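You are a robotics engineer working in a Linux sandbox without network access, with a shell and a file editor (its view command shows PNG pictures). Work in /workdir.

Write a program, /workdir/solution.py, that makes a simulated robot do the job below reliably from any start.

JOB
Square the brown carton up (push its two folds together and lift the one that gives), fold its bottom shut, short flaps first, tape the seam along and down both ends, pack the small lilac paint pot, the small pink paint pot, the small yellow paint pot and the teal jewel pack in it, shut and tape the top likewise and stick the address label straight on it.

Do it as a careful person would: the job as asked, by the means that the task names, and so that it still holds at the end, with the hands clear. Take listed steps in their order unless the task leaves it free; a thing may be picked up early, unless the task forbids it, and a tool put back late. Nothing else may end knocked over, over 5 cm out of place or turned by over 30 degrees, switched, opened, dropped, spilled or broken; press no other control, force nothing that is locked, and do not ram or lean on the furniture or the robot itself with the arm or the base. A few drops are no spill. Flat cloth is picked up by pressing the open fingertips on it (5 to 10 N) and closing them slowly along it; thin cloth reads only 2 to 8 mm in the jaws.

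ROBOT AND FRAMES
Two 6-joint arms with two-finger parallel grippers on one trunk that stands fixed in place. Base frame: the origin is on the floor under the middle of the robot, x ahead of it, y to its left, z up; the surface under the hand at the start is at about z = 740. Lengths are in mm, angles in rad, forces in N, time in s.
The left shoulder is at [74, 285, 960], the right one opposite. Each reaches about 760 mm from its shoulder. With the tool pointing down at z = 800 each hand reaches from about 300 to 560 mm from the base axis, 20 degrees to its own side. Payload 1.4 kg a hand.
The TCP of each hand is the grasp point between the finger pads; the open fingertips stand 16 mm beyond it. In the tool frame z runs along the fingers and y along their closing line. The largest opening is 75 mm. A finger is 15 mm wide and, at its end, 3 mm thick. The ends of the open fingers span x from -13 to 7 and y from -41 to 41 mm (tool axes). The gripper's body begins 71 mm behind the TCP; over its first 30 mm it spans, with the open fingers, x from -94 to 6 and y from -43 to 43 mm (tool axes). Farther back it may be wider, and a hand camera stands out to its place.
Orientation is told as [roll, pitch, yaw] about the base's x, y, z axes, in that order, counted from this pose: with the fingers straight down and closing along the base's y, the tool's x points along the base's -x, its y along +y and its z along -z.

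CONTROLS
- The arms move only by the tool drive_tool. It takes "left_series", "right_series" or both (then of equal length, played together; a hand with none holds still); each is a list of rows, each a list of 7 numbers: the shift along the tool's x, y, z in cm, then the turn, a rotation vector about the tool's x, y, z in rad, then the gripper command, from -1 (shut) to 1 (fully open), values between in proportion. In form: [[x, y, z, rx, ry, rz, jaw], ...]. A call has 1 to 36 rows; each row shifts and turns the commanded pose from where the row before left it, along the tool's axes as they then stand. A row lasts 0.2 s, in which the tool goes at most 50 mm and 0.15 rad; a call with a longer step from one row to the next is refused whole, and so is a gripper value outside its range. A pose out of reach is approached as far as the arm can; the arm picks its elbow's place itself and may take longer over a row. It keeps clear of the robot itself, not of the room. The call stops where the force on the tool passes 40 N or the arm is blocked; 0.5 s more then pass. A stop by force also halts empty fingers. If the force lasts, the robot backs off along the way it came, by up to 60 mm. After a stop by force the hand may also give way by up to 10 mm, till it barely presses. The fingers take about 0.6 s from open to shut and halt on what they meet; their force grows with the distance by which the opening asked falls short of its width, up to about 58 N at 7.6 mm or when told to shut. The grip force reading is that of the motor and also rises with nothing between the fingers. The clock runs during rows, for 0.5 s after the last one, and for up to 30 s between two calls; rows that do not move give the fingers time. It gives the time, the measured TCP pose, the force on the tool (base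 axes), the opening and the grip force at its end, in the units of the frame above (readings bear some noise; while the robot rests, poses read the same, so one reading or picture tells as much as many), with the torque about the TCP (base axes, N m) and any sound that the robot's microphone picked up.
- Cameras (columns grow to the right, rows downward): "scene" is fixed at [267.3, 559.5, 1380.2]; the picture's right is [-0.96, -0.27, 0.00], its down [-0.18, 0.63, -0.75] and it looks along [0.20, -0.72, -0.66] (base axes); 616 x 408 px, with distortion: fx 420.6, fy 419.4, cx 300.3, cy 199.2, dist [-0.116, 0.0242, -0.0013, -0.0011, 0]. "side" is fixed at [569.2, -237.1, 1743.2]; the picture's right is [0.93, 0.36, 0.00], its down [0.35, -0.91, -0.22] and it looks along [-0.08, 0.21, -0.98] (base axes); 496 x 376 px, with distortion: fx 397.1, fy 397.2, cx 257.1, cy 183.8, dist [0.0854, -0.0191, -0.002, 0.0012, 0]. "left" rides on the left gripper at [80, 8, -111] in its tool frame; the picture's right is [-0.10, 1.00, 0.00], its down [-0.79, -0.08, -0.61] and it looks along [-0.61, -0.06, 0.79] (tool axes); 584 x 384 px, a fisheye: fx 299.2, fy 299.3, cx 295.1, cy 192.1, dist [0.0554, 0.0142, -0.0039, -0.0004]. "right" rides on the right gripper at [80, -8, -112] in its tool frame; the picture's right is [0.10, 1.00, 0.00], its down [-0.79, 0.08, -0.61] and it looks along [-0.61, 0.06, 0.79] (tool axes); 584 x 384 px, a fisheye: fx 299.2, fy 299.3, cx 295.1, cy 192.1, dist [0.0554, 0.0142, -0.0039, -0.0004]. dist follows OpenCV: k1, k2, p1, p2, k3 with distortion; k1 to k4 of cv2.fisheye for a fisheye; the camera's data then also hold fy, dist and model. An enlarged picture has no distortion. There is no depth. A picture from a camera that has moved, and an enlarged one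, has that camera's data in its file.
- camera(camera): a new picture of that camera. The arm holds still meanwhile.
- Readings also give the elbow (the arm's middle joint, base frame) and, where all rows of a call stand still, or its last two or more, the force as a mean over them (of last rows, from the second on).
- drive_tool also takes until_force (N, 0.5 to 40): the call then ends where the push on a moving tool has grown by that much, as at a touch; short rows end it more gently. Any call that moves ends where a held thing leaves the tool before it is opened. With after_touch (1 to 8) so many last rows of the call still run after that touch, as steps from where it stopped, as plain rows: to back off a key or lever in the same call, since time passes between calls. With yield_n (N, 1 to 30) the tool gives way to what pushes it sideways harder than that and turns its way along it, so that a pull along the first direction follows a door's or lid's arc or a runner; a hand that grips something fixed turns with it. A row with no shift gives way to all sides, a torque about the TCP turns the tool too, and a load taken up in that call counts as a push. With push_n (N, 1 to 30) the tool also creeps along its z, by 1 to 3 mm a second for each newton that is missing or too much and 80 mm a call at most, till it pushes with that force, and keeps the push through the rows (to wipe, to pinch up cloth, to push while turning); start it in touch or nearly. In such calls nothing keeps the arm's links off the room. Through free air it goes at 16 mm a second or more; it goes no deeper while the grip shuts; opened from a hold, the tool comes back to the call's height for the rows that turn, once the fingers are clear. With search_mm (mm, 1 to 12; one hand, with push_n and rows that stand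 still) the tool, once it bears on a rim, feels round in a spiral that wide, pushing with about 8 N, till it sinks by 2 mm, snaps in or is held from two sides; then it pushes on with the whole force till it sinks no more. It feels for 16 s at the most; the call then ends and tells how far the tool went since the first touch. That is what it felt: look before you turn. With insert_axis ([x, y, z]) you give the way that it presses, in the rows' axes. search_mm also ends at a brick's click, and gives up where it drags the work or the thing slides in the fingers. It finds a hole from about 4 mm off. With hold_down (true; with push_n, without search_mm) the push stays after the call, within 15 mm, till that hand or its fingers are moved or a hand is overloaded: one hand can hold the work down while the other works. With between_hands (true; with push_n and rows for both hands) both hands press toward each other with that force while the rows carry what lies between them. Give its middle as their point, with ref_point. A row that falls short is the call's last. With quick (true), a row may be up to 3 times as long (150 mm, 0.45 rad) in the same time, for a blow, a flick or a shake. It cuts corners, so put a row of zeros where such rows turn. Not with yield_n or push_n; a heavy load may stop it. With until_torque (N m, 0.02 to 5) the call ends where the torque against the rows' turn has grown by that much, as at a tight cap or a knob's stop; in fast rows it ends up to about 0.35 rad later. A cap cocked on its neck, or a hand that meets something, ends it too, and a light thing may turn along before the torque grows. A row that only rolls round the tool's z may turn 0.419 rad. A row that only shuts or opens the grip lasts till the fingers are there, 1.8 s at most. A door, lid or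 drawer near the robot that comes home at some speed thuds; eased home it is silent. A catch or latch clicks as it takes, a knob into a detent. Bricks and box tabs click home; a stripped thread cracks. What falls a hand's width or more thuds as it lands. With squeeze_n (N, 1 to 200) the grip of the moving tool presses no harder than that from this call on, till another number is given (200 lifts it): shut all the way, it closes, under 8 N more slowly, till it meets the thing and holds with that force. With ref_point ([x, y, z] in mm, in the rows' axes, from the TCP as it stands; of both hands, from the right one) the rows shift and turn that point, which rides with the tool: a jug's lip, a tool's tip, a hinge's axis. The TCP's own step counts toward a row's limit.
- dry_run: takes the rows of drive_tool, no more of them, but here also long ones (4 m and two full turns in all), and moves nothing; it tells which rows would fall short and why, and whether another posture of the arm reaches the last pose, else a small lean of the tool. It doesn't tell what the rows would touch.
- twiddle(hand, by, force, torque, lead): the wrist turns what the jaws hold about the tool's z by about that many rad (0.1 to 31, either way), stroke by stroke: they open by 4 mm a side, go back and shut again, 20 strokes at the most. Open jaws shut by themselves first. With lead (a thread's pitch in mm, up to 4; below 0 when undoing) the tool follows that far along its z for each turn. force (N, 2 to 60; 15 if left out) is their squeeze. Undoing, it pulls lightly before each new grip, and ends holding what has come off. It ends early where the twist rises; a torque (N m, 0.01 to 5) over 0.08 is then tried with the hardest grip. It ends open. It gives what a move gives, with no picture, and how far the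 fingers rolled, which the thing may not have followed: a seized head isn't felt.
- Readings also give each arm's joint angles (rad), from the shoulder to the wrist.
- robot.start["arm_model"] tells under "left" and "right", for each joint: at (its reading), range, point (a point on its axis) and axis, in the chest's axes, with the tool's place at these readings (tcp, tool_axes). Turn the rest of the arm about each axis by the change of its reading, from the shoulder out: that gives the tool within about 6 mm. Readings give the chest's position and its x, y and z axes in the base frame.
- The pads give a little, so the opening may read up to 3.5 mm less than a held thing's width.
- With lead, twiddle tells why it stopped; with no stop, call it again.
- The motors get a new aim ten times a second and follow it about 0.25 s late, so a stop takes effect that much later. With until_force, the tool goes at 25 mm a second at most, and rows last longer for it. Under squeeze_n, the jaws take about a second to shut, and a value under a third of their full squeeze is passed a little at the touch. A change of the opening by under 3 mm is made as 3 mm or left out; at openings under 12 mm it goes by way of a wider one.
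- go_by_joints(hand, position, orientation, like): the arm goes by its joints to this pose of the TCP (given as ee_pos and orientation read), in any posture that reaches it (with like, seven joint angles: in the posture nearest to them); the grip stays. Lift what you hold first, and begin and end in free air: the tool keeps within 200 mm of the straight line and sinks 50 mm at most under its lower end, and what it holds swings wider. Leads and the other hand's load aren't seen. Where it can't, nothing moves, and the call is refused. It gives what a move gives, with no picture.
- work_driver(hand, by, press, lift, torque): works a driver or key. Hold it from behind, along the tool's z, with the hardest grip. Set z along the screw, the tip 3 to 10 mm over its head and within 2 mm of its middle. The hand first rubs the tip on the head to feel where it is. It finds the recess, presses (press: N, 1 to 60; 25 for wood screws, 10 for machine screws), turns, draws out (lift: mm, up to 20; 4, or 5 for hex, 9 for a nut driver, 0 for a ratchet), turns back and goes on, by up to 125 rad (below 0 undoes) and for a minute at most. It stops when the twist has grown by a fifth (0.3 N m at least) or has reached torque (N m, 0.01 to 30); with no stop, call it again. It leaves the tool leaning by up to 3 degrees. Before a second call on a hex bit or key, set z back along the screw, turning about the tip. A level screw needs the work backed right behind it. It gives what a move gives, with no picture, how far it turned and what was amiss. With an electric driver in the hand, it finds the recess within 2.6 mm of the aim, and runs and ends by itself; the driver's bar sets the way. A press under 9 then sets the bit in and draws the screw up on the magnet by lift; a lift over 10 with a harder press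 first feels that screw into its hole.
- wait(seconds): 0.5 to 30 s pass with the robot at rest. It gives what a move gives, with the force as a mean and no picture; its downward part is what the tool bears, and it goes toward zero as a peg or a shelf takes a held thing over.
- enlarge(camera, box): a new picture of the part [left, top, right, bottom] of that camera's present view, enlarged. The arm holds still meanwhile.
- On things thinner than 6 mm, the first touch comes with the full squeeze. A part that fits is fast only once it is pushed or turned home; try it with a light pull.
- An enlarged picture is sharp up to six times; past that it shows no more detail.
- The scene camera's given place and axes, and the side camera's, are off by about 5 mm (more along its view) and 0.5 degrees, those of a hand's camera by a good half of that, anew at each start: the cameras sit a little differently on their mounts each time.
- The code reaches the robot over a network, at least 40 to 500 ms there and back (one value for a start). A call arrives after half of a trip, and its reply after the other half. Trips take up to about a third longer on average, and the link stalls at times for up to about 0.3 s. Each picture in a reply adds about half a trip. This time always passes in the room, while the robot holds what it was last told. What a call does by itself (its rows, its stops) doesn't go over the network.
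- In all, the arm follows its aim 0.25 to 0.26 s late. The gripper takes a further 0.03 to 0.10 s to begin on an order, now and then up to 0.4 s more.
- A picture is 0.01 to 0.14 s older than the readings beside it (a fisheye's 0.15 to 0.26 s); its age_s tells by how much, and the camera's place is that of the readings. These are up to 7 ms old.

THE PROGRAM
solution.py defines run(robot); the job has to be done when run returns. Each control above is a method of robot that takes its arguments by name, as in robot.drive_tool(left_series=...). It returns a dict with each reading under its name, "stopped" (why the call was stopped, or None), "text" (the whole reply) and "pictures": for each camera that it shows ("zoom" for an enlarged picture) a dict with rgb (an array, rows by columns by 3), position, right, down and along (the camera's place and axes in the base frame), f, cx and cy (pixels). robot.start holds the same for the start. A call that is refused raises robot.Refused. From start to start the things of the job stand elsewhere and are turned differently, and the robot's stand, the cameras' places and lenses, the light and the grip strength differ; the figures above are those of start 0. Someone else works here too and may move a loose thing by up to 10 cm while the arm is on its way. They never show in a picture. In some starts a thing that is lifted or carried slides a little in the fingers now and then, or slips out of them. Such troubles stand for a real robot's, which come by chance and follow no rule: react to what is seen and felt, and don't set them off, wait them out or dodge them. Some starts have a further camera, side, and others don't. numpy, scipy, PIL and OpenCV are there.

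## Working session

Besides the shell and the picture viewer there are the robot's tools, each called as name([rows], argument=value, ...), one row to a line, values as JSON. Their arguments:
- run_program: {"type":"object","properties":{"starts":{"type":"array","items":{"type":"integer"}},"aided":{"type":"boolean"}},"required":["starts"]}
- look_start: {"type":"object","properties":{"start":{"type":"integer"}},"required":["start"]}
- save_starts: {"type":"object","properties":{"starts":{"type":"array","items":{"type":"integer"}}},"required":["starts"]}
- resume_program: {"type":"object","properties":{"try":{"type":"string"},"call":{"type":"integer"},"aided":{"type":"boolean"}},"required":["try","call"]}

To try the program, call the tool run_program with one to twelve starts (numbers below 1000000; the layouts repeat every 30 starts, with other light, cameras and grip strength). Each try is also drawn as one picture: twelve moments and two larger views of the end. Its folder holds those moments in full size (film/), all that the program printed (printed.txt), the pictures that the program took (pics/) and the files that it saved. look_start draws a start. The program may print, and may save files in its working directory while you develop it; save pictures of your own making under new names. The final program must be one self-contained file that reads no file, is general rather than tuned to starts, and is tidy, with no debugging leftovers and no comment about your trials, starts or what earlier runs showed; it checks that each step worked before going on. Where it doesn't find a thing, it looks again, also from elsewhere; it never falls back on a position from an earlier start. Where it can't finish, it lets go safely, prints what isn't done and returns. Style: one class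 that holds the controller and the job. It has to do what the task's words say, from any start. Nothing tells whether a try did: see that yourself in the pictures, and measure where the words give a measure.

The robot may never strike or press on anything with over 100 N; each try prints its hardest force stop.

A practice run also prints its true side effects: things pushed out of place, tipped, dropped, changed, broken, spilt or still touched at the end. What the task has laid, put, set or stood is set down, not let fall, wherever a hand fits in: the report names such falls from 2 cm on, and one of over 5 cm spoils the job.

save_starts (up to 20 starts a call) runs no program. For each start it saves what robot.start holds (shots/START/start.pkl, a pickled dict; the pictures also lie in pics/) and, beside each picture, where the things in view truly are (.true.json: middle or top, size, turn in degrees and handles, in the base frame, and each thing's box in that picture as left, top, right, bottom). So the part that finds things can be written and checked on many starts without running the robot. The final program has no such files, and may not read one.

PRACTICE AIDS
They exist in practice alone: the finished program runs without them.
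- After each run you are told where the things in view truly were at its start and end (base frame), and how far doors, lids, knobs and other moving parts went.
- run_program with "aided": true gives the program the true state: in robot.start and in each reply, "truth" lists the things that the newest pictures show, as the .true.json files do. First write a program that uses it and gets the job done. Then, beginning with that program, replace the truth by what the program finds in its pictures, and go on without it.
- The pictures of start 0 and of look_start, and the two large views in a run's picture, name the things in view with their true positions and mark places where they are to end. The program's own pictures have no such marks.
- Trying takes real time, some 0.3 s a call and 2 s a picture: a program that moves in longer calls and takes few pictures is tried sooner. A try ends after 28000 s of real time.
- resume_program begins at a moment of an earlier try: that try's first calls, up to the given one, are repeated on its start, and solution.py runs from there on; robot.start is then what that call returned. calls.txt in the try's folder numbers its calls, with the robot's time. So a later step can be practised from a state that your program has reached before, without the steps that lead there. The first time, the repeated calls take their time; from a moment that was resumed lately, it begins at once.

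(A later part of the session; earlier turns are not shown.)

```bash
cd /workdir && cat src/a_math.py src/b_const.py src/c_motion.py
```

```text
"""Erects, tapes, packs and labels a slotted carton with two soft six-joint arms.

Lengths are in mm, forces in N; angles are in rad unless they go through deg(), turn() or aim().
Poses are (position, rotation) pairs in the true base frame: the arms' joint offsets and flex are
measured with the hand cameras at the start and are taken out in the motion layer.
"""
import contextlib
import itertools
import math
from collections import namedtuple

import cv2
import numpy as np
from scipy import ndimage, optimize, sparse, spatial
from scipy.spatial.transform import Rotation

# ---------------------------------------------------------------- geometry

deg = math.radians


def vec(*v):
    return np.array(v if len(v) > 1 else v[0], float)


def norm(v):
    return np.linalg.norm(v, axis=-1)


def unit(v):
    return vec(v) / norm(vec(v))[..., None]


def rot(v):
    return Rotation.from_rotvec(vec(v)).as_matrix()


def rot_vector(R):
    return Rotation.from_matrix(R).as_rotvec()


def turn(axis, degrees):
    """Rotation about the x, y or z axis."""
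    c, s = math.cos(deg(degrees)), math.sin(deg(degrees))
    return vec({'x': [[1, 0, 0], [0, c, -s], [0, s, c]], 'y': [[c, 0, s], [0, 1, 0], [-s, 0, c]],
                'z': [[c, -s, 0], [s, c, 0], [0, 0, 1]]}[axis])


def heading(degrees):
    return vec(math.cos(deg(degrees)), math.sin(deg(degrees)), 0)


def bearing(v):
    return math.degrees(math.atan2(v[1], v[0]))


def wrap(degrees, period=360):
    return (degrees + period / 2) % period - period / 2


def skew(v):
    return np.cross(np.eye(3), v[..., None, :])


UP = vec(0, 0, 1)
FINGERS_DOWN = np.diag([-1., 1, -1])


def aim(azimuth, tilt, roll=0):
    """Tool axes with the fingers tilted from straight down toward the azimuth."""
    return turn('z', azimuth) @ turn('y', -tilt) @ FINGERS_DOWN @ turn('z', roll)


def lean(azimuth, sideways, tilt):
    """Like aim(), with the fingers also leaning to the left of the azimuth."""
    return turn('z', azimuth) @ turn('x', sideways) @ aim(0, tilt)


# ---------------------------------------------------------------- the arms

HANDS = ('left', 'right')
SIDE = {'left': 1, 'right': -1}
BASE = {h: vec(60, 300 * SIDE[h], 960) for h in HANDS}
Q_MIN = vec(-2.583, -1.536, 0.035, -1.536, 0.035, -2.059)
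Q_MAX = vec(3.019, 2.059, 3.054, 1.536, 3.107, 2.059)
GAIN = vec(80, 80, 80, 10, 10, 10)                      # servo stiffness, N m / rad
FRICTION = vec(.007, .016, .018, .015, .012, .009)      # rad by which a joint trails its aim
FLEX = np.radians([.03, .03, .03, .3, .3, .3])          # rad / N m that the readings miss
PLAY = deg(.22)                                         # backlash, taken up by the load
LINK_TO_TOOL = vec([[0, 0, 1], [0, 1, 0], [-1, 0, 0]])
Chain = namedtuple('Chain', 'p R origins axes')
Way = namedtuple('Way', 'p R jaw force cargo', defaults=[None] * 5)


def chain(hand, q):
    """Forward kinematics: the tool pose, and a point and the axis of each joint."""
    s, d = -SIDE[hand], np.degrees(q)
    base = BASE[hand]
    R1 = turn('z', s * d[0])
    shoulder = base + R1 @ vec(20, 0, 0)
    elbow = shoulder + R1 @ turn('y', d[1]) @ vec(0, 0, 264)
    wrist = elbow + R1 @ turn('y', d[1] + d[2] - 90) @ vec(245, 0, 60)
    R4 = R1 @ turn('y', d[1] + d[2] + d[3] - 90)
    swivel = wrist + R4 @ vec(74, 0, 0)
    R6 = R4 @ turn('z', s * (90 - d[4])) @ turn('x', s * d[5])
    return Chain(swivel + R6 @ vec(166.3, 0, -44), R6 @ LINK_TO_TOOL,
                 vec(base, shoulder, elbow, wrist, swivel, swivel),
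                 vec(s * UP, R1[:, 1], R1[:, 1], R1[:, 1], -s * R4[:, 2], s * R6[:, 0]))


def inverse(hand, p, R):
    """Inverse kinematics: the joints and their margin to the limits (negative if out of reach)."""
    s = -SIDE[hand]
    w = p + R @ vec(-44, 0, -166.3) - BASE[hand]
    yaw = math.atan2(w[1], w[0])
    M = turn('z', -math.degrees(yaw)) @ R @ LINK_TO_TOOL.T
    pitch = math.atan2(-M[2, 0], M[0, 0])
    pitch += 2 * math.pi * (pitch < -math.pi / 2)
    x, z = math.hypot(w[0], w[1]) - 20 - 74 * math.cos(pitch), w[2] + 74 * math.sin(pitch)
    span, upper, fore = math.hypot(x, z), 264, math.hypot(245, 60)
    lean = math.atan2(x, z) - math.acos(min(1, (upper ** 2 + span ** 2 - fore ** 2) / (2 * upper * span)))
    droop = math.atan2(upper * math.cos(lean) - z, x - upper * math.sin(lean)) + math.atan2(60, 245)
    q = vec(s * yaw, lean, droop - lean + math.pi / 2, pitch - droop,
            math.pi / 2 - s * math.asin(max(-1, min(1, M[1, 0]))), s * math.atan2(-M[1, 2], M[1, 1]))
    return q, min((q - Q_MIN).min(), (Q_MAX - q).min(), (upper + fore - span) / 100)


def joint_torque(c, point, force, joints=6):
    """Torques (N m) with which the first joints exert a force at a point."""
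    return (c.axes * np.cross(point - c.origins, force)).sum(1) / 1000 * (np.arange(6) < joints)


def own_weight(c):
    o = c.origins
    masses = (((o[1] + o[2]) / 2, 14.4, 2), ((o[2] + o[3]) / 2, 9.6, 3), (o[4], 8.5, 4),
              (c.p + c.R @ vec(-27, 0, -98), 8.3, 6))
    return sum(joint_torque(c, point, weight * UP, joints) for point, weight, joints in masses)


def beads(radius, *corners, gap=18):
    """Spheres (x, y, z, radius) strung along a line through the corners."""
    points = np.vstack([np.linspace(a, b, 2 + int(norm(vec(b) - vec(a)) / gap))[:-1]
                        for a, b in zip(corners, corners[1:])] + [corners[-1]])
    return np.c_[points, np.full(len(points), radius)]


FINGER = np.vstack([beads(1, (6, 1.5, 15), (6, 8, -10), (6, 29, -50), (-50, 29, -50), (-3, 1.5, 15)),
                    beads(1, (-3, 1.5, 15), (-50, 1.5, -35), (-94, 1.5, -49), (-94, 14, -55))])
PALM = np.vstack([beads(12, (-5, 34, -74), (-83, 34, -74), (-83, -34, -74), (-5, -34, -74), (-5, 34, -74)),
                  beads(15, (-80, 0, -74), (-80, 0, -102)), beads(30, (-46, 0, -100), (-46, 0, -175), gap=30),
                  beads(6, (0, 0, -122), (70, 0, -122), gap=10), beads(16, (86, -6, -123), (86, 6, -123))])
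ARM = vec([48] * 6 + [50, 54, 44] + [34] * 5 + [38] * 3 + [32] * 2)     # radii of spheres along the upper arm, the forearm and the wrist


def gripper(jaw, cargo=None):
    """Spheres that cover a hand with what it holds, in tool axes."""
    finger = FINGER + vec(0, jaw / 2, 0, 0)
    return np.vstack([finger, finger * vec(1, -1, 1, 1), PALM] + ([] if cargo is None else [cargo]))


def body(c, jaw, cargo=None):
    """Spheres that cover a hand and then its arm."""
    hand = gripper(jaw, cargo)
    o, axis = c.origins, np.cross(c.origins[4] - c.origins[3], c.axes[3]) / 74
    share, fork = np.arange(8)[:, None] / 7, o[2] + (o[3] - o[2]) * .08 + np.cross(o[3] - o[2], c.axes[2]) * .22
    arm = np.vstack([o[1] + (o[2] - o[1]) * share[:6], o[2], fork + (o[3] - fork) * share,
                     (o[3] + o[4]) / 2 + axis * 20, o[4], o[4] + axis * 45, o[4] + axis * 70])
    return np.vstack([np.c_[c.p + hand[:, :3] @ c.R.T, hand[:, 3]], np.c_[arm, ARM]])


def apart(some, others):
    """How far two sets of spheres keep off each other."""
    return (spatial.distance.cdist(some[:, :3], others[:, :3]) - some[:, 3:] - others[:, 3]).min()


Block = namedtuple('Block', 'centre R half')


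def block(origin, R, low, high):
    return Block(origin + R @ (vec(low) + vec(high)) / 2, R, (vec(high) - vec(low)) / 2)


def clearance(spheres, thing):
    """How far each sphere keeps off a block."""
    beyond = abs((spheres[..., :3] - thing.centre) @ thing.R) - thing.half
    return norm(np.maximum(beyond, 0)) + np.minimum(beyond.max(-1), 0) - spheres[..., 3]


def room(spheres, blocks):
    """How far some spheres keep off each of some blocks."""
    if not blocks or not len(spheres):
        return np.full(len(blocks), math.inf)
    centre, R, half = (np.array(part) for part in zip(*blocks))
    beyond = abs((spheres[:, :3] - centre[:, None]) @ R) - half[:, None]
    outside = np.maximum(beyond, 0)
    return (np.sqrt((outside * outside).sum(-1)) + np.minimum(beyond.max(-1), 0) - spheres[:, 3]).min(1)


def shell(blocks):
    """Points, as spheres without a radius, all round some blocks."""
    rings = [(b, [(x, y, z) * b.half for x, y in ((1, 1), (1, -1), (-1, -1), (-1, 1), (1, 1))])
             for b in blocks for z in (-.9, 0, 1)]
    return np.vstack([np.c_[b.centre + ring[:, :3] @ b.R.T, ring[:, 3]]
                      for b, corners in rings for ring in [beads(0, *corners, gap=25)]])


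# ---------------------------------------------------------------- pictures

TABLE = 740.0


View = namedtuple('View', 'name rgb at R f centre dist fisheye tint', defaults=[None])


def make_view(name, pic):
    return View(name, pic['rgb'], vec(pic['position']), np.c_[pic['right'], pic['down'], pic['along']],
                vec(pic['f'], pic.get('fy', pic['f'])), vec(pic['cx'], pic['cy']),
                vec(pic.get('dist', np.zeros(5))), pic.get('model') == 'fisheye')


def distort(d, xy):
    x, y = xy[..., 0], xy[..., 1]
    r2 = np.minimum(x * x + y * y, 2)
    k = 1 + r2 * (d[0] + r2 * (d[1] + r2 * d[4]))
    return np.stack([x * k + 2 * d[2] * x * y + d[3] * (r2 + 2 * x * x),
                     y * k + d[2] * (r2 + 2 * y * y) + 2 * d[3] * x * y], -1)


def bulge(d, angle):
    a2 = np.minimum(angle * angle, 2.5)
    return 1 + a2 * (d[0] + a2 * (d[1] + a2 * (d[2] + a2 * d[3])))


def project(view, points):
    """Pixels of points (any leading shape)."""
    v = (vec(points) - view.at) @ view.R
    if view.fisheye:
        r = norm(v[..., :2]) + 1e-9
        angle = np.arctan2(r, v[..., 2])
        xy = v[..., :2] * (angle * bulge(view.dist, angle) / r)[..., None]
    else:
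        xy = distort(view.dist, np.clip(v[..., :2] / np.maximum(v[..., 2:], 1), -3, 3))
    return view.centre + view.f * xy


def sight(view, pixels):
    """Unit rays of pixels in the camera's axes."""
    xy = (vec(pixels) - view.centre) / view.f
    if view.fisheye:
        angle = r = norm(xy) + 1e-9
        for _ in range(10):
            angle = r / bulge(view.dist, angle)
        return np.concatenate([xy * (np.sin(angle) / r)[..., None], np.cos(angle)[..., None]], -1)
    plain = xy
    for _ in range(15):
        plain = plain + xy - distort(view.dist, plain)
    return unit(np.concatenate([plain, np.ones_like(plain[..., :1])], -1))


def grid(origin, across, down, width, height):
    """Points of a raster on a plane, as rows by columns by 3."""
    u, v = np.meshgrid(np.arange(int(width)), np.arange(int(height)))
    return origin + u[..., None] * across + v[..., None] * down


def lookup(image, pixels, mode=cv2.INTER_LINEAR):
    return cv2.remap(image, pixels.astype(np.float32), None, mode)


def disc(radius):
    return cv2.getStructuringElement(cv2.MORPH_ELLIPSE, (2 * radius + 1,) * 2)


# ---------------------------------------------------------------- hands and things

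GOODS = ('lilac pot', 'pink pot', 'yellow pot', 'jewel pack')
OPEN = 75.0
FINGERTIPS = vec([7, -38.5, 15.3], [7, 38.5, 15.3])     # as a hand camera sees the open ones
TIP_CORNERS = vec([(x, y, 16) for x in (-4, 7) for y in (-2.5, 2.5)])
CHEST = block(np.zeros(3), np.eye(3), (-200, -440, 780), (168, 440, 865))
SHOULDER = {h: block(BASE[h], np.eye(3), (-52, -52, -100), (52, 52, 70)) for h in HANDS}
PARK = {h: Way(vec(215, 385 * SIDE[h], 1020), aim(0, 12)) for h in HANDS}
SURVEY = {
    'left': [[.43, .52, 1.35, .71, 2.29, -.28], [.65, -.37, 2.29, .6, 2.1, -1.39],
             [.18, .41, 2.66, -1.34, 1.64, -1.84], [-.17, -.12, 1.73, 1.08, 1.18, .99],
             [.74, -.3, 2.6, .19, 2.13, 1.3], [-.15, .57, 2.24, -.96, .66, 1.5],
             [-.41, -.43, 2.53, .67, .66, -.94], [-.28, .81, 1.29, .96, .31, -.84]],
    'right': [[-.17, .23, 2.06, .7, .53, .36], [.07, .01, 2.75, -.88, .53, 1.69],
              [.59, -.4, 2.08, .74, 1.48, 1.54], [0, 1, .95, 1.09, .37, .18],
              [-.43, -.14, 2.86, -.68, .49, -1.89], [.83, -.01, 2.78, -.66, 2.13, -1.55],
              [-.12, -.2, 1.81, 1.11, 1.12, -1.8], [.4, .47, 1.1, .95, 1.68, -.52]]}
# Spread of the errors: shift and turn of a fixed camera or an arm's base; for an arm also its
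# joint offsets and the shift and turn of its camera.
HAND_SPREAD = vec([6] * 3 + [.008, .008, .002] + [.015] * 3 + [.04] * 3 + [3] * 3 + [.005] * 3)
FIXED_SPREAD = vec([7] * 3 + [.009] * 3)


WORK = vec(400, 20)                                     # where both arms work best
PACKING = vec(380, -40)                                 # where the right hand gets upright into the carton
STILL = np.zeros(3)
NOTHING = np.zeros((0, 4))
SLACK = 8                                               # by which the blank slides up to the left fingertip
AMPLE = 14                                              # mm of room that are enough for any move


def tip_at(point, R, force=STILL, jaw=0):
    return Way(vec(point) - 16 * R[:, 2], R, jaw, vec(force))


def touch(point, R, toward, force=STILL, jaw=0):
    """The way whose fingertip bears on a face at the point, coming at it along toward."""
    weight = np.exp(TIP_CORNERS @ (toward @ R) / 1.5)
    return Way(vec(point) - R @ (weight @ TIP_CORNERS / weight.sum()), R, jaw, vec(force))


def shifted(way, shift, **changes):
    return way._replace(p=way.p + shift, **changes)


def carried(place, ways):
    """Ways given in a thing's frame, in the base frame."""
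    G = turn('z', place.yaw)
    return [way._replace(p=place.at + G @ way.p, R=G @ way.R, force=G @ way.force) for way in ways]


def towed(way, start, end, drag=0):
    """Ways that take a hand along with a thing from one place to another, in the frame of the first."""
    shift, swing = (end.at - start.at) @ turn('z', start.yaw), end.yaw - start.yaw
    ways = [carried(Place(shift * share, swing * share), [way])[0] for share in np.linspace(0, 1, 5)]
    return [w._replace(force=w.force + drag * unit(ways[-1].p - way.p + 1e-6)) for w in ways]


def hinged(inward, angle):
    """For a flap folded inward by an angle: the direction from its hinge to its edge, and that of folding on."""
    sin, cos = math.sin(deg(angle)), math.cos(deg(angle))
    return inward * sin + UP * cos, inward * cos - UP * sin


def beside(R, out):
    """Whether a shut hand with its fingertip on a wall keeps clear of that wall."""
    spheres = gripper(0)
    points = (spheres[:, :3] - 16 * UP) @ R.T
    return (points @ out - spheres[:, 3] + 7 > .12 * norm(points)).all()


class Trouble(Exception):
    """A step cannot be done."""


class Packer:
    """The controller and the job."""

    def __init__(self, robot):
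        self.robot = robot
        self.reply = robot.start
        self.fixed = [name for name in robot.start['pictures'] if name not in HANDS]
        self.error = {name: np.zeros(18 if name in HANDS else 6) for name in (*HANDS, *self.fixed)}
        self.mount, self.clear, self.command, self.goal, self.bias = {}, {}, {}, {}, {}
        self.load = dict.fromkeys(HANDS)
        self.contact = dict.fromkeys(HANDS, 10 * UP)
        self.cargo = dict.fromkeys(HANDS)
        self.places, self.things, self.packed, self.heard = {}, {}, [], ''
        self.gun_grip, self.gun_home, self.gun_rest = GUN_GRIP, None, None
        self.table = self.held = self.hold = self.label_azimuth = None
        self.seam, self.stop, self.steer, self.taped = None, None, 0, None
        self.effort = 1.1
        for hand in HANDS:
            p, R = self.reading(hand)
            view = make_view(hand, robot.start['pictures'][hand])
            self.mount[hand] = (view.at - p) @ R, R.T @ view.R
            self.goal[hand] = Way(jaw=OPEN)
            self.adopt(hand)

    # ------------------------------------------------------------ motion

    def call(self, control, **arguments):
        reply = getattr(self.robot, control)(**arguments)
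        if 'left_ee_pos' in reply:
            self.reply = reply
            self.heard += ''.join(line for line in reply['text'].splitlines() if line.startswith('heard'))
        return reply

    def reading(self, hand):
        angles = Rotation.from_euler('xyz', self.reply[hand + '_orientation'])
        return vec(self.reply[hand + '_ee_pos']), angles.as_matrix() @ FINGERS_DOWN

    def width(self, hand):
        return self.reply[hand + '_width']

    def joints(self, hand):
        """The joints as read, and the torques that they bear."""
        q = inverse(hand, *self.reading(hand))[0]
        beyond = inverse(hand, *self.command[hand])[0] - q
        return q, own_weight(chain(hand, q)) + GAIN * (beyond - np.clip(beyond, -FRICTION, FRICTION) * .7)

    @staticmethod
    def deviation(error, torque):
        """True joint angles less those read."""
        return error[6:12] - FLEX * torque - PLAY * np.tanh(torque / GAIN / .01)

    def true_pose(self, hand, joints, error):
        p, R = chain(hand, joints[0] + self.deviation(error, joints[1]))[:2]
        return BASE[hand] + error[:3] + rot(error[3:6]) @ (p - BASE[hand]), rot(error[3:6]) @ R

    def pose(self, hand):
        return self.true_pose(hand, self.joints(hand), self.error[hand])

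    def solve(self, hand, pose):
        """The true joint angles for a pose, and their margin."""
        shift, tilt = self.error[hand][:3], rot(self.error[hand][3:6])
        return inverse(hand, BASE[hand] + (pose[0] - BASE[hand] - shift) @ tilt, tilt.T @ pose[1])

    def adopt(self, hand, known=True):
        """Take the place where a hand stands as its goal; unless it is known to be so, command it first."""
        self.command[hand] = self.reading(hand)
        if not known:
            with contextlib.suppress(self.robot.Refused):
                self.call('go_by_joints', hand=hand, position=self.reply[hand + '_ee_pos'],
                          orientation=self.reply[hand + '_orientation'])
        self.bias[hand] = np.zeros(6)
        self.goal[hand] = Way(*self.pose(hand), self.goal[hand].jaw, np.zeros(3))

    def order(self, hand, q, bias, force):
        """The pose to command so that the arm truly stands at q while it exerts the force."""
        c = chain(hand, q)
        torque = joint_torque(c, c.p + c.R @ self.contact[hand], force)
        if self.load[hand]:
            weight, centre = self.load[hand]
            torque = torque + joint_torque(c, c.p + c.R @ centre, weight * UP)
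        q = q + bias + torque / GAIN - self.deviation(self.error[hand], own_weight(c) + torque)
        return chain(hand, np.clip(q, Q_MIN + .004, Q_MAX - .004))[:2]

    @staticmethod
    def between(hand, a, b, count, by_joints=False):
        """So many even steps from pose a to pose b."""
        shares = np.arange(1, count + 1) / count
        if by_joints:
            qa, qb = inverse(hand, *a[:2])[0], inverse(hand, *b[:2])[0]
            return [chain(hand, qa + (qb - qa) * s)[:2] for s in shares[:-1]] + [tuple(b[:2])]
        w = rot_vector(a[1].T @ b[1])
        return [(a[0] + (b[0] - a[0]) * s, a[1] @ rot(w * s)) for s in shares]

    @staticmethod
    def stride(a, b, step, swing):
        return max(norm(b[0] - a[0]) / step, norm(rot_vector(a[1].T @ b[1])) / swing)

    def move(self, left=None, right=None, step=25, swing=.1, by_joints=False, hold=0, **options):
        """Lead the hands together through their waypoints; returns why they stopped, if they did."""
        routes = {h: w if isinstance(w, list) else [w] for h, w in zip(HANDS, (left, right)) if w is not None}
        paths = {h: [self.goal[h]] for h in routes}
        for i in range(max(map(len, routes.values()))):
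            ends = {h: Way(*(old if new is None else new
                             for new, old in zip(Way(*route[min(i, len(route) - 1)]), paths[h][-1])))
                    for h, route in routes.items()}
            count = max(1, *(math.ceil(norm(ends[h].force - paths[h][-1].force) / 3) for h in routes))
            while True:
                legs = {h: self.between(h, paths[h][-1], ends[h], count, by_joints) for h in routes}
                excess = max(self.stride(a, b, step, swing)
                             for h in routes for a, b in zip([paths[h][-1]] + legs[h], legs[h]))
                if excess <= 1.001:
                    break
                count = max(count + 1, int(count * excess))
            for h in routes:
                forces = np.linspace(paths[h][-1].force, ends[h].force, count + 1)[1:]
                paths[h] += [Way(*pose, ends[h].jaw, force) for pose, force in zip(legs[h], forces)]
        plans = {}
        for h, path in paths.items():
            path += [path[-1]] * hold
            solved = [self.solve(h, way) for way in path]
            if min(margin for _, margin in solved[1:]) < min(solved[0][1], 0) - .06:
                raise Trouble(f'a pose is out of the {h} arm\'s reach')
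            bias, plans[h] = self.bias[h], []
            for (before, _), (q, _), way in zip(solved, solved[1:], path[1:]):
                bias = np.clip(bias + 4 * (q - before), np.minimum(bias, -FRICTION), np.maximum(bias, FRICTION))
                plans[h].append((self.order(h, q, bias, way.force), way, bias))
        return self.play(plans, **options)

    def play(self, plans, **options):
        """Send planned commands as rows, in as many calls as they take."""
        rows, states = {h: [] for h in plans}, {h: [] for h in plans}
        now = dict(self.command)
        for steps in zip(*plans.values()):
            count = 1 + int(max(self.stride(now[h], step[0], 49, .147) for h, step in zip(plans, steps)))
            for h, (command, way, bias) in zip(plans, steps):
                for pose in self.between(h, now[h], command, count):
                    p, R = now[h]
                    rows[h].append(np.r_[(pose[0] - p) @ R / 10, rot_vector(R.T @ pose[1]),
                                         np.clip(2 * way.jaw / OPEN - 1, -1, 1)].tolist())
                    states[h].append((pose, way, bias))
                    now[h] = pose
        for first in range(0, len(rows[h]), 36):
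            reply = self.call('drive_tool', **{h + '_series': rows[h][first:first + 36] for h in plans}, **options)
            for h in plans:
                self.command[h], self.goal[h], self.bias[h] = states[h][first:first + 36][-1]
            known = 'commanded pose is now' in reply['text']
            if reply['stopped'] or known or 'out of reach' in reply['text']:
                for h in plans:
                    self.adopt(h, known)
                return reply['stopped'] or 'ended early'
        return None

    def settle(self, *hands, tolerance=1.5, tries=2):
        """Work off what friction leaves between free hands and their goals."""
        for _ in range(tries):
            plans = {}
            for h in hands:
                way, pose = self.goal[h], self.pose(h)
                if self.stride(pose, way, tolerance, .012) > 1:
                    q, bias = self.solve(h, way)[0], self.bias[h]
                    lack = q - self.solve(h, pose)[0]
                    bias = bias + np.clip(3 * lack, np.minimum(-FRICTION - bias, lack), np.maximum(FRICTION - bias, lack))
                    bias = np.clip(bias, -4 * FRICTION, 4 * FRICTION)
                    plans[h] = [(self.order(h, q, bias, way.force), way, bias)] * 2
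            if not plans:
                return
            self.play(plans)

    def swing_to(self, left=None, right=None, hold=0):
        return self.move(left, right, step=45, swing=.14, by_joints=True, hold=hold)

    def spheres(self, hand, q, way=Way(), true=True):
        """Spheres that cover an arm in a posture: as it truly stands, or as its controller takes it to."""
        jaw, error = self.goal[hand].jaw if way.jaw is None else way.jaw, self.error[hand]
        if not true:
            return body(chain(hand, q - error[6:12]), jaw)
        spheres = body(chain(hand, q), jaw, self.cargo[hand] if way.cargo is None else way.cargo)
        spheres[:, :3] = BASE[hand] + error[:3] + (spheres[:, :3] - BASE[hand]) @ rot(error[3:6]).T
        return spheres

    def gaps(self, hand, q, way, ignore=()):
        """Room (mm) that a posture leaves to the table, the chest, its own upper arm, the other arm and each thing."""
        def to_robot(spheres, true):
            tool, arm = np.split(spheres, [-len(ARM)])
            theirs = None if other in ignore else self.spheres(other, self.solve(other, self.goal[other])[0], true=true)
            return vec(clearance(spheres, CHEST).min() + 3 + 5 * true, min(clearance(tool, SHOULDER[hand]).min() + 8, apart(tool, arm[:6])),
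                       math.inf if theirs is None else apart(spheres, theirs) - (8 if true else 20))

        other, own = HANDS[hand == 'left'], self.spheres(hand, q, way)
        robot = to_robot(own, True)
        if robot.min() < 45:
            robot = np.minimum(robot, to_robot(self.spheres(hand, q, way, False), False))
        heights = own[:, 2] - own[:, 3] - TABLE
        if 'table' in ignore:
            heights[:2 * len(FINGER)] += 28
            heights[2 * len(FINGER) + len(PALM):-len(ARM)] += 28
        return np.r_[heights.min(), robot, room(own, [b for name, blocks in self.things.items() if name not in ignore for b in blocks])]

    def ease(self, hand, ways, ignore=(), floor=-math.inf):
        """The least room that some poses leave, with 0.01 rad to a joint's limit counted as 1 mm.

        It is not worked out in full once it falls to the floor.
        """
        least, postures = math.inf, []
        for way in ways:
            q, margin = self.solve(hand, way)
            least = min(least, 100 * margin - 100 * (margin < 0))
            postures.append(q)
            if least <= floor:
                return least
        for q, way in zip(postures, ways):
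            least = min(least, self.gaps(hand, q, way, ignore).min())
            if least <= floor:
                break
        return least

    def route(self, hand, way, shyness=.1):
        """Waypoints that lead a hand to a pose round everything known; it draws away from what its ends are close to."""
        now = self.goal[hand]
        wide = Way(jaw=max(now.jaw, way.jaw or 0))
        start, end = self.solve(hand, now)[0], self.solve(hand, way)[0]
        ends = [(q, self.gaps(hand, q, wide) - 3) for q in (start, end)]

        def span(a, b):
            return abs((b - a) * vec(400, 400, 400, 240, 200, 160)).max()

        def fits(q):
            need = np.min([gaps + shyness * max(span(q, at) - 25, 0) for at, gaps in ends], 0)
            outreach = (chain(hand, q).origins[4] - BASE[hand]) @ heading(-SIDE[hand] * math.degrees(q[0]))
            return outreach > 70 and (self.gaps(hand, q, wide) >= np.minimum(need, 22)).all()

        def free(a, b):
            return all(fits(a + (b - a) * share) for share in (np.arange(2 + span(a, b) // 12) * .618 + .5) % 1)

        def pose_of(q):
            return Way(*self.true_pose(hand, (q, np.zeros(6)), np.r_[self.error[hand][:6], np.zeros(6)]), way.jaw)

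        if free(start, end):
            return [way]
        rng = np.random.default_rng(0)
        seen = [start], [end]
        lifted = [self.solve(hand, shifted(pose, lift * UP))[0] for lift in (70, 140, 220, 300) for pose in (now, way)]
        for k in range(400 if shyness else 1500):
            q = (start, end, (start + end) / 2)[k % 3] + rng.normal(size=6) * min(.15 + k / 300, .9) + vec(0, -.2, 0, 0, 0, 0)
            q = np.clip(lifted[k] if k < len(lifted) else q, Q_MIN + .1, Q_MAX - .1)
            if not fits(q) or norm(self.solve(hand, pose_of(q))[0] - q) > .1:
                continue
            for side in (0, 1):
                if free(seen[side][0], q):
                    for mate in sorted(seen[1 - side], key=lambda m: norm(m - q) + norm(m - seen[1 - side][0]))[:4]:
                        if free(q, mate):
                            vias = (mate, q) if side else (q, mate)
                            return [pose_of(via) for via in vias if via is not start and via is not end] + [way]
                    seen[side].append(q)
        if shyness:
            return self.route(hand, way, 0)
        raise Trouble(f'the {hand} arm finds no way round the things on the table')

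    def travel(self, hold=0, **ways):
        """Take one hand after the other to its pose, first the one whose pose is freer of the other arm."""
        leeway = {hand: self.gaps(hand, self.solve(hand, way)[0], way)[3] for hand, way in ways.items()}
        order = sorted(ways, key=leeway.get, reverse=True)
        if leeway[order[0]] < 12 and len(order) > 1:
            self.stand_by(order[1])
        for hand in order:
            for shyness in (.1, .3, .5):
                if not self.swing_to(**{hand: self.route(hand, ways[hand], shyness)}, hold=hold):
                    break
            else:
                raise Trouble(f'the {hand} arm is held up on its way')

    def stand_by(self, hand):
        if self.stride(self.goal[hand], PARK[hand], 20, .2) > 1:
            self.travel(**{hand: PARK[hand]._replace(jaw=OPEN if self.cargo[hand] is None else 0)})

    def grip(self, hand, jaw, **options):
        return self.move(**{hand: Way(jaw=jaw)}, hold=4, **options)

    def begin(self):
        """Make the commanded poses known, then clear the table's view."""
        for h in HANDS:
            self.adopt(h, False)
        self.swing_to(**PARK)
```

```bash
cd /workdir && cat src/h_erect.py src/i_fold.py
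```

```text
    # ------------------------------------------------------------ from the flat blank to a standing carton

    def slide_blank(self, station):
        """Press a fingertip of each hand on the blank, the right one folding it flat if need be, and draw it to its place."""
        def sliding(hand, x, azimuth, tilt):
            way = touch((x, 15, 750), aim(azimuth, tilt), -UP)
            ways = towed(way._replace(force=-4 * UP), self.places['blank'], station, 2.5)
            rises = [self.far_fold(a)[0] - self.far_fold(2)[0] for a in np.arange(self.places['blank'].shape[0], 12, -12)]
            down = [shifted(way, rise, force=-4 * UP) if hand == 'right' else shifted(way, (rise[2] + 20) * UP) for rise in rises]
            top = (down + [way])[0]._replace(force=STILL)
            return ([shifted(top, 60 * UP)], [shifted(top, 14 * UP)], down + [way._replace(force=-4 * UP)], ways,
                    [shifted(ways[-1], 10 * UP, force=STILL), shifted(ways[-1], 60 * UP, force=STILL)])

        place, task = self.places['blank'], {}
        for h, xs in zip(HANDS, ((60, 20), (-190, -150))):
            ahead = bearing((place.at + station.at) / 2 - BASE[h]) - (place.yaw + station.yaw) / 2 + 15 * SIDE[h]
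            task[h] = sliding, [(x, ahead + d, tilt) for tilt in (15, 30, 45, 58) for x in xs for d in (0, -25, 25)]
        plan = self.approach('blank', task)
        self.follow(plan, 1, hold=1)
        self.follow(plan, 2, step=6, hold=1)
        self.follow(plan, 3, step=10, swing=.05, hold=1)
        self.follow(plan, 4, step=15)
        self.note('blank', station._replace(shape=(2,)))
        self.inspect('blank')

    @staticmethod
    def far_fold(opening):
        """The fold that rises as the blank opens, and the push toward the other fold that keeps it rising."""
        fold = vec(SLACK - LENGTH / 2, 0, TABLE + BOARD) + WIDTH * heading(180 - opening)[[0, 2, 1]]
        return fold, unit(vec(SLACK + LENGTH / 2, 0, TABLE) - fold) * np.interp(opening, (8, 15, 25, 35, 50, 108), (22, 18, 13, 9, 6.5, 5))

    def stopping(self, openings, azimuth, tilt):
        """The left fingertip, leaning away on the table, stops the lower layer at the near fold."""
        def stop(opening, push):
            R = lean(azimuth, -np.interp(opening, (50, 108), (32, 50)), tilt)
            return touch((SLACK + LENGTH / 2 + 5, 0, TABLE + 1.5), R, -UP, (-push, 0, -2 - .07 * push))

        way, last = (stop(a, 0)._replace(force=STILL) for a in (2, openings[-1]))
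        return ([shifted(way, vec(8, 0, 60))], [shifted(way, vec(1, 0, 14))], [stop(2, 0), stop(2, 0), stop(2, 4)],
                [stop(a, self.far_fold(a)[1][0]) for a in openings],
                [last, shifted(last, vec(12, 0, 20)), shifted(last, vec(50, 0, 65))])

    def breaking(self, hand, azimuth, tilt):
        """The shut right fingers overhang the far fold, lift it and push till the layers part."""
        def wedge(opening, push):
            R = lean(azimuth, -6 - .1 * opening, tilt)
            return Way(self.far_fold(opening)[0] + BOARD * UP - R @ vec(1.5, 5.5, 4), R, 0, vec(push))

        rising = (9, 10, 15, 25, 35, 50, 65)
        if hand == 'left':
            legs = self.stopping((2, *rising), azimuth, tilt)
            first = legs[3][0]
            legs[3][:2] = [first._replace(force=first.force * share) for share in (.4, self.effort)]
            legs[4][:0] = [legs[3][-1]._replace(force=legs[3][-1].force * share) for share in (.7, .5)]
            return legs
        way = wedge(2, STILL)
        return ([shifted(way, vec(-22, 0, 60))], [shifted(way, vec(-20, 0, 14))],
                [shifted(way, vec(-18, 0, 1)), wedge(2, (1, 0, -1)), wedge(2, (5, 0, -1))],
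                [wedge(9, self.far_fold(9)[1] * .4)] + [wedge(a, self.far_fold(a)[1] * (self.effort if a == 9 else 1)) for a in rising],
                [wedge(48, (2, 0, -1)), wedge(36, STILL), shifted(wedge(30, STILL), vec(-20, 0, 15)), shifted(wedge(30, STILL), vec(-30, 0, 60))])

    def squaring(self, hand, azimuth, tilt):
        """The open right fingers straddle the far fold and take it over, beyond square."""
        R, now = lean(azimuth, 22, tilt), self.places['blank'].shape[0]

        def cradle(opening, force=STILL):
            fold = self.far_fold(opening)[0] + BOARD * UP
            return touch(fold + vec(-BOARD + 19 / math.tan(deg(max(opening, 90))), 0, -19) + 25 * R[:, 1], R, -UP, force, 50)

        now = now if now > 12 else 25
        openings = np.linspace(now + 6, 108, 7)
        if hand == 'left':
            return self.stopping(openings, azimuth, tilt)
        way, square = cradle(now), cradle(90)
        return ([shifted(way, vec(-24, 0, 60))], [shifted(way, vec(-22, 0, 20))],
                [shifted(way, vec(-20, 0, 3)), cradle(now, (1, 0, -1)), cradle(now, (4, 0, -1))],
                [cradle(a, self.far_fold(a)[1] - 2 * UP) for a in openings], [cradle(108, (1, 0, -11))] * 3,
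                [cradle(a, (1.5, 0, -push)) for a, push in ((118, 10), (126, 9), (131, 8))],
                [cradle(a, (0, 0, -2)) for a in (122, 108, 95)] + [shifted(square, vec(x, 0, z)) for x, z in ((-10, 6), (-45, 12), (-75, 50))])

    def open_blank(self, task, expected):
        """Push the blank's folds together; returns the angle at which it stays."""
        plan = self.approach('blank', task)
        self.follow(plan, 1, step=15)
        self.settle(*HANDS)
        self.follow(plan, 2, step=5, hold=1)
        self.follow(plan, 3, step=6)
        self.follow(plan, 4, step=12)
        if len(plan['right']) > 5:
            self.note('blank', self.places['blank']._replace(shape=(108,)))
            self.stand_by('left')
            self.follow(plan, 5, ['right'], step=6)
            for _ in range(2):
                self.call('wait', seconds=30)
            self.follow(plan, 6, ['right'], step=8)
        self.note('blank', self.places['blank']._replace(shape=(expected,)))
        return self.inspect('blank').shape[0]

    def tipping(self, hand, azimuth, tilt):
        """Pinched near its bottom flaps and lifted, the tube swings down onto its top flaps."""
        side, opening = SIDE[hand], max(self.places['blank'].shape[0], 80)
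        R, inward = lean(azimuth, -42 * side, tilt), vec(-side, 0, 0)

        def pinch(y, z, gap=0, force=4.6 * self.effort):
            return touch((side * (113.5 + gap) - 25 / math.tan(deg(opening)), y, z), R, inward, force * inward)

        rising = (37, 800), (37, 840), (37, 880), (37, 900), (15, 903), (-10, 904), (-35, 901)
        return ([pinch(37, 860, 55, 0)], [pinch(37, 772, 22, 0), pinch(37, 768, 12, 0)], [pinch(37, 768)],
                [pinch(*point) for point in rising], [pinch(-35, 901, 0, 0), pinch(-35, 905, 45, 0)])

    def tip_up(self, task):
        """Stand the tube up; False if it is still lying."""
        plan = self.approach('blank', task)
        self.follow(plan, 1, step=15)
        self.settle(*HANDS)
        self.follow(plan, 2, step=4, hold=2)
        self.follow(plan, 3, step=9, hold=2)
        self.follow(plan, 4, step=12)
        lying = self.places['blank']
        standing = Place(lying.at + turn('z', lying.yaw) @ vec(-2, -85, 0), lying.yaw, (RIM['bottom'], 180 - lying.shape[0], 0, 0, 0, 0))
        return self.tell_apart({'blank': lying, 'carton': standing}) == 'carton'

    def erect(self):
        """Square the blank up and stand it on its top flaps."""
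        def gripping(hand, azimuth, tilt):
            R, out = lean(azimuth, -42 * SIDE[hand], tilt), vec(SIDE[hand], 0, 0)
            return out @ R[:, 0] < -.17 and beside(R, out)

        def crept(hand, *style):
            return [[shifted(way, vec(12 * (hand == 'left'), 0, 0)) for way in leg] for leg in self.squaring(hand, *style)]

        stops = [(-90 + d, tilt) for tilt in (5, 20, 30) for d in (0, -20, 20)]
        pinches = [(-90 + d, tilt) for tilt in (20, 30, 10, 0, 40, -10) for d in (0, -6, 6, -12, 12, -19, 19)]
        breaking = {'left': (self.breaking, stops), 'right': (self.breaking, [(-90, tilt) for tilt in (12, 22, 32, 42)])}
        squaring = {'left': (self.squaring, stops), 'right': (self.squaring, [(-90, tilt) for tilt in (15, 25, 35, 45, 5)])}
        tipping = {h: (self.tipping, [style for style in pinches if gripping(h, *style)]) for h in HANDS}
        ideal = Place(vec(*WORK, 0) + vec(0, 10 + 2 * self.table.yaw, 0), 95 + self.table.yaw / 2)
        feet = np.c_[np.vstack([lattice((-95, 95), (-105, 105)), [(-170, 0)]]), np.zeros(5)]
        tasks = [breaking, {h: (crept, styles) for h, (_, styles) in squaring.items()}, tipping]
        for k in range(9):
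            if 'carton' in self.places:
                return
            opening = self.places['blank'].shape[0]
            to_do = [tipping] if opening > 76 else [squaring, tipping]
            if opening < 13 or self.rehearse('blank', self.places['blank'], to_do)[0] < max(-4 * k, -14):
                self.position('blank', self.slide_blank, ideal, range(-24, 25, 8), tasks, feet)
                if k == 0:
                    self.gather()
            opening = self.places['blank'].shape[0]
            if opening > 76:
                done = self.tip_up(tipping)
            else:
                done = self.open_blank(*((breaking, 25) if opening < 13 else (squaring, 85))) > 13
            self.effort = 1.1 if done else min(self.effort + .15, 1.4)
        raise Trouble('the carton does not square up')

    # ------------------------------------------------------------ moving the carton and folding its flaps

    @staticmethod
    def pinches(out, ahead):
        """Tool axes for a fingertip on a wall that faces out, the handiest first. Its back edge would slip."""
        styles = itertools.product(range(-90, 91, 10), (0, 25, -25, 40, -40, 50, -50, 65, -65), range(-15, 91, 15))
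        styles = sorted(styles, key=lambda style: abs(style[0]) + abs(style[1]) + abs(style[2] - 30))
        return [R for swing, sideways, tilt in styles for R in [lean(ahead + swing, sideways, tilt)] if out @ R[:, 0] < -.08 and beside(R, out)]

    def sliding(self, hand, end, out, R):
        now = self.places['carton']
        way = touch(out * (113.5, 78.5, 0) + UP * min(now.shape[0] - 28, 840), R, -out, -4.5 * out)
        ways, away = towed(way, now, end, .4 + .2 * len(self.packed)), turn('z', end.yaw - now.yaw) @ out
        return ([shifted(way, 45 * out + 15 * UP, force=STILL)], [shifted(way, 12 * out, force=STILL)], [way], ways,
                [shifted(ways[-1], gap * away, force=STILL) for gap in (0, 40)])

    def stage(self, station):
        """How far toward a place the carton can be slid with one pinch, and the task of doing so."""
        now, best, least = self.places['carton'], None, -15
        for share in vec(1, .8, .65, .5, .35, .2) * min(1, 60 / abs(station.yaw - now.yaw + 1e-6)):
            end = now._replace(at=now.at + (station.at - now.at) * share, yaw=now.yaw + (station.yaw - now.yaw) * share)
            yaw = (now.yaw + end.yaw) / 2
            for wall in sorted(range(-180, 181, 90), key=lambda wall: abs(wall + yaw - 90))[:2]:
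                task = {h: (self.sliding, [(end, out, R) for R in self.pinches(out, bearing((now.at + end.at) / 2 - BASE[h]) - yaw)])
                        for h in HANDS for out in [SIDE[h] * heading(wall)]}
                value = self.rehearse('carton', now, [task], GOODS, least + 3)[0]
                if value > least + 3:
                    best, least = (share, end, task), value
                if least > 6:
                    return best
        if best is None:
            raise Trouble('the hands cannot get at the carton')
        return best

    def bring(self, station):
        """Pinch the carton between a fingertip of each hand and slide it to its place, in stages if need be."""
        for _ in range(5):
            share, end, task = self.stage(station)
            self.clear_for('carton', task)
            plan = self.approach('carton', task)
            self.follow(plan, 1, step=15)
            self.settle(*HANDS, tries=1)
            self.follow(plan, 2, step=4, hold=2)
            self.follow(plan, 3, step=9, swing=.05, hold=2)
            self.follow(plan, 4, step=12)
            self.note('carton', end)
            self.locate('carton')
            if share == 1:
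                return

    def usual(self, at, yaw):
        """A place for the carton, moved to the right where the table leaves the tape gun little room."""
        return Place(vec(*at, 0) - vec(0, .35, 0) * max(145 - self.inset(vec(400, 300, 0)), 0), yaw)

    def set_up(self, yaw, swings, tasks, at=WORK, overhang=15, sweep=0):
        """Have the carton stand where some tasks can be done."""
        feet = np.c_[lattice((overhang - 114, 114 - overhang), (overhang - 79, 79 - overhang)), np.zeros(4)]
        self.position('carton', self.bring, self.usual(at, yaw), swings, tasks, feet, sweep)

    def expect(self, short, long):
        place = self.places['carton']
        self.note('carton', place._replace(shape=(*place.shape[:2], long, short, long, short)))

    def read_flaps(self, *angles):
        """See at which of some angles each long flap stands."""
        views, place = self.pictures_of(self.middle('carton')), self.places['carton']
        starts = [place._replace(shape=(*place.shape[:2], right, 90, left, 90)) for right in angles for left in angles]
        self.note('carton', max((fit(views, standing_carton, start, (6, *KINDS['carton'].spread)) for start in starts),
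                                key=lambda place: place.match))

    def tucking(self, hand, swing):
        """A fingertip takes a short flap over and on down, so that it springs back no higher than level."""
        side, rim = SIDE[hand], self.places['carton'].shape[0]

        def push(angle, force=0, gap=0, tilt=86):
            out, on = hinged(vec(-side, 0, 0), angle)
            R = aim(90 + 90 * side + swing * np.interp(angle, (20, 70), (1, .3)),
                    np.interp(angle, (0, 35, 90, 120, 150), (tilt, 55, 50, 32, 15)))
            return touch(vec(111.8 * side, 0, rim - 4) + 60 * out - (2 + gap) * on, R, on, force * on)

        return ([shifted(push(0, gap=40), 15 * UP)], [push(0, gap=10)],
                [push(a, min(5, 2 + a / 8)) for a in (0, 18, 35, 55, 75, 90, 105, 120, 135, 150)],
                [push(a) for a in (135, 120, 105, 90, 60)] + [shifted(push(0, gap=25, tilt=50), 30 * UP)])

    def fold_shorts(self):
        task = {h: (self.tucking, [(swing * SIDE[h],) for swing in (12, 18, 24)]) for h in HANDS}
        self.set_up(90, (0, -5, 5, -10, 10, 15), [task])
        for _ in range(3):
            plan = self.approach('carton', task)
            self.follow(plan, 1, step=15)
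            self.settle(*HANDS, tries=1)
            self.follow(plan, 2, step=8, hold=10)
            behind = max((self.goal[h].p - self.pose(h)[0]) @ unit(plan[h][2][-1].force) for h in HANDS)
            self.follow(plan, 3, step=14)
            self.expect(90, 0)
            self.locate('carton')
            if behind < 8:
                return
        raise Trouble('the short flaps do not go down')

    def edging(self, hand, azimuth, tilt):
        """Level fingers bear on a long flap's edge and draw it over; the right flap leads, so that the fingertips pass."""
        side, shape = SIDE[hand], self.places['carton'].shape
        rim, now = shape[0], min(shape[3 + side], 50) * (shape[3 + side] > 12)

        def edge(angle):
            out, on = hinged(vec(0, -side, 0), angle)
            R = aim(azimuth, np.interp(angle, (0, 50, 90), (tilt, min(tilt, 86), 78)))
            point = vec(15 * side, 77 * side, rim) + FLAP * out - on * 1.7 * min(angle / 30, 1)
            return Way(point - R @ vec(7, 0, 3), R, 0, on * 7.5 * min(1, angle / 8) - out * np.interp(angle, (0, 20, 70), (11, 9, 0)))

        first, last = edge(now), edge(90)
        angles = (8, 16, 26, 38) + ((45, 50, 62, 76, 90) if hand == 'left' else (50, 62, 76, 90, 90))
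        return ([shifted(first, 48 * UP, force=STILL)], [shifted(first, 9 * UP, force=STILL)], [first],
                [edge(max(angle, now)) for angle in angles],
                [shifted(last, shift, force=STILL) for shift in (20 * UP, 75 * UP, vec(0, 70 * side, 95))])

    def fold_longs(self, later, sweep):
        """Crease both long flaps shut together; they spring back about half way."""
        task = {h: (self.edging, [(azimuth, tilt) for tilt in (92, 86) for azimuth in azimuths])
                for h, azimuths in zip(HANDS, ((-90, -78, -102, -66), (66, 59, 53)))}
        self.set_up(28, range(-12, 19, 6), [task, *later], sweep=sweep)
        for _ in range(3):
            plan = self.approach('carton', task)
            self.follow(plan, 1, step=15, hold=1)
            self.settle(*HANDS)
            self.follow(plan, 2, hold=1)
            self.follow(plan, 3, step=6, hold=10)
            short = max(self.pose(h)[0][2] - plan[h][3][-1].p[2] for h in HANDS)
            self.follow(plan, 4, step=14)
            self.read_flaps(47, 5)
            if min(self.inspect('carton').shape[2::2]) > 30 and short < 15:
                return
            if short > 15:
                self.expect(90, .55 * math.degrees(math.acos(min(short / FLAP, 1))))
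            if short > 60:
                break
        raise Trouble('the long flaps do not fold')
```

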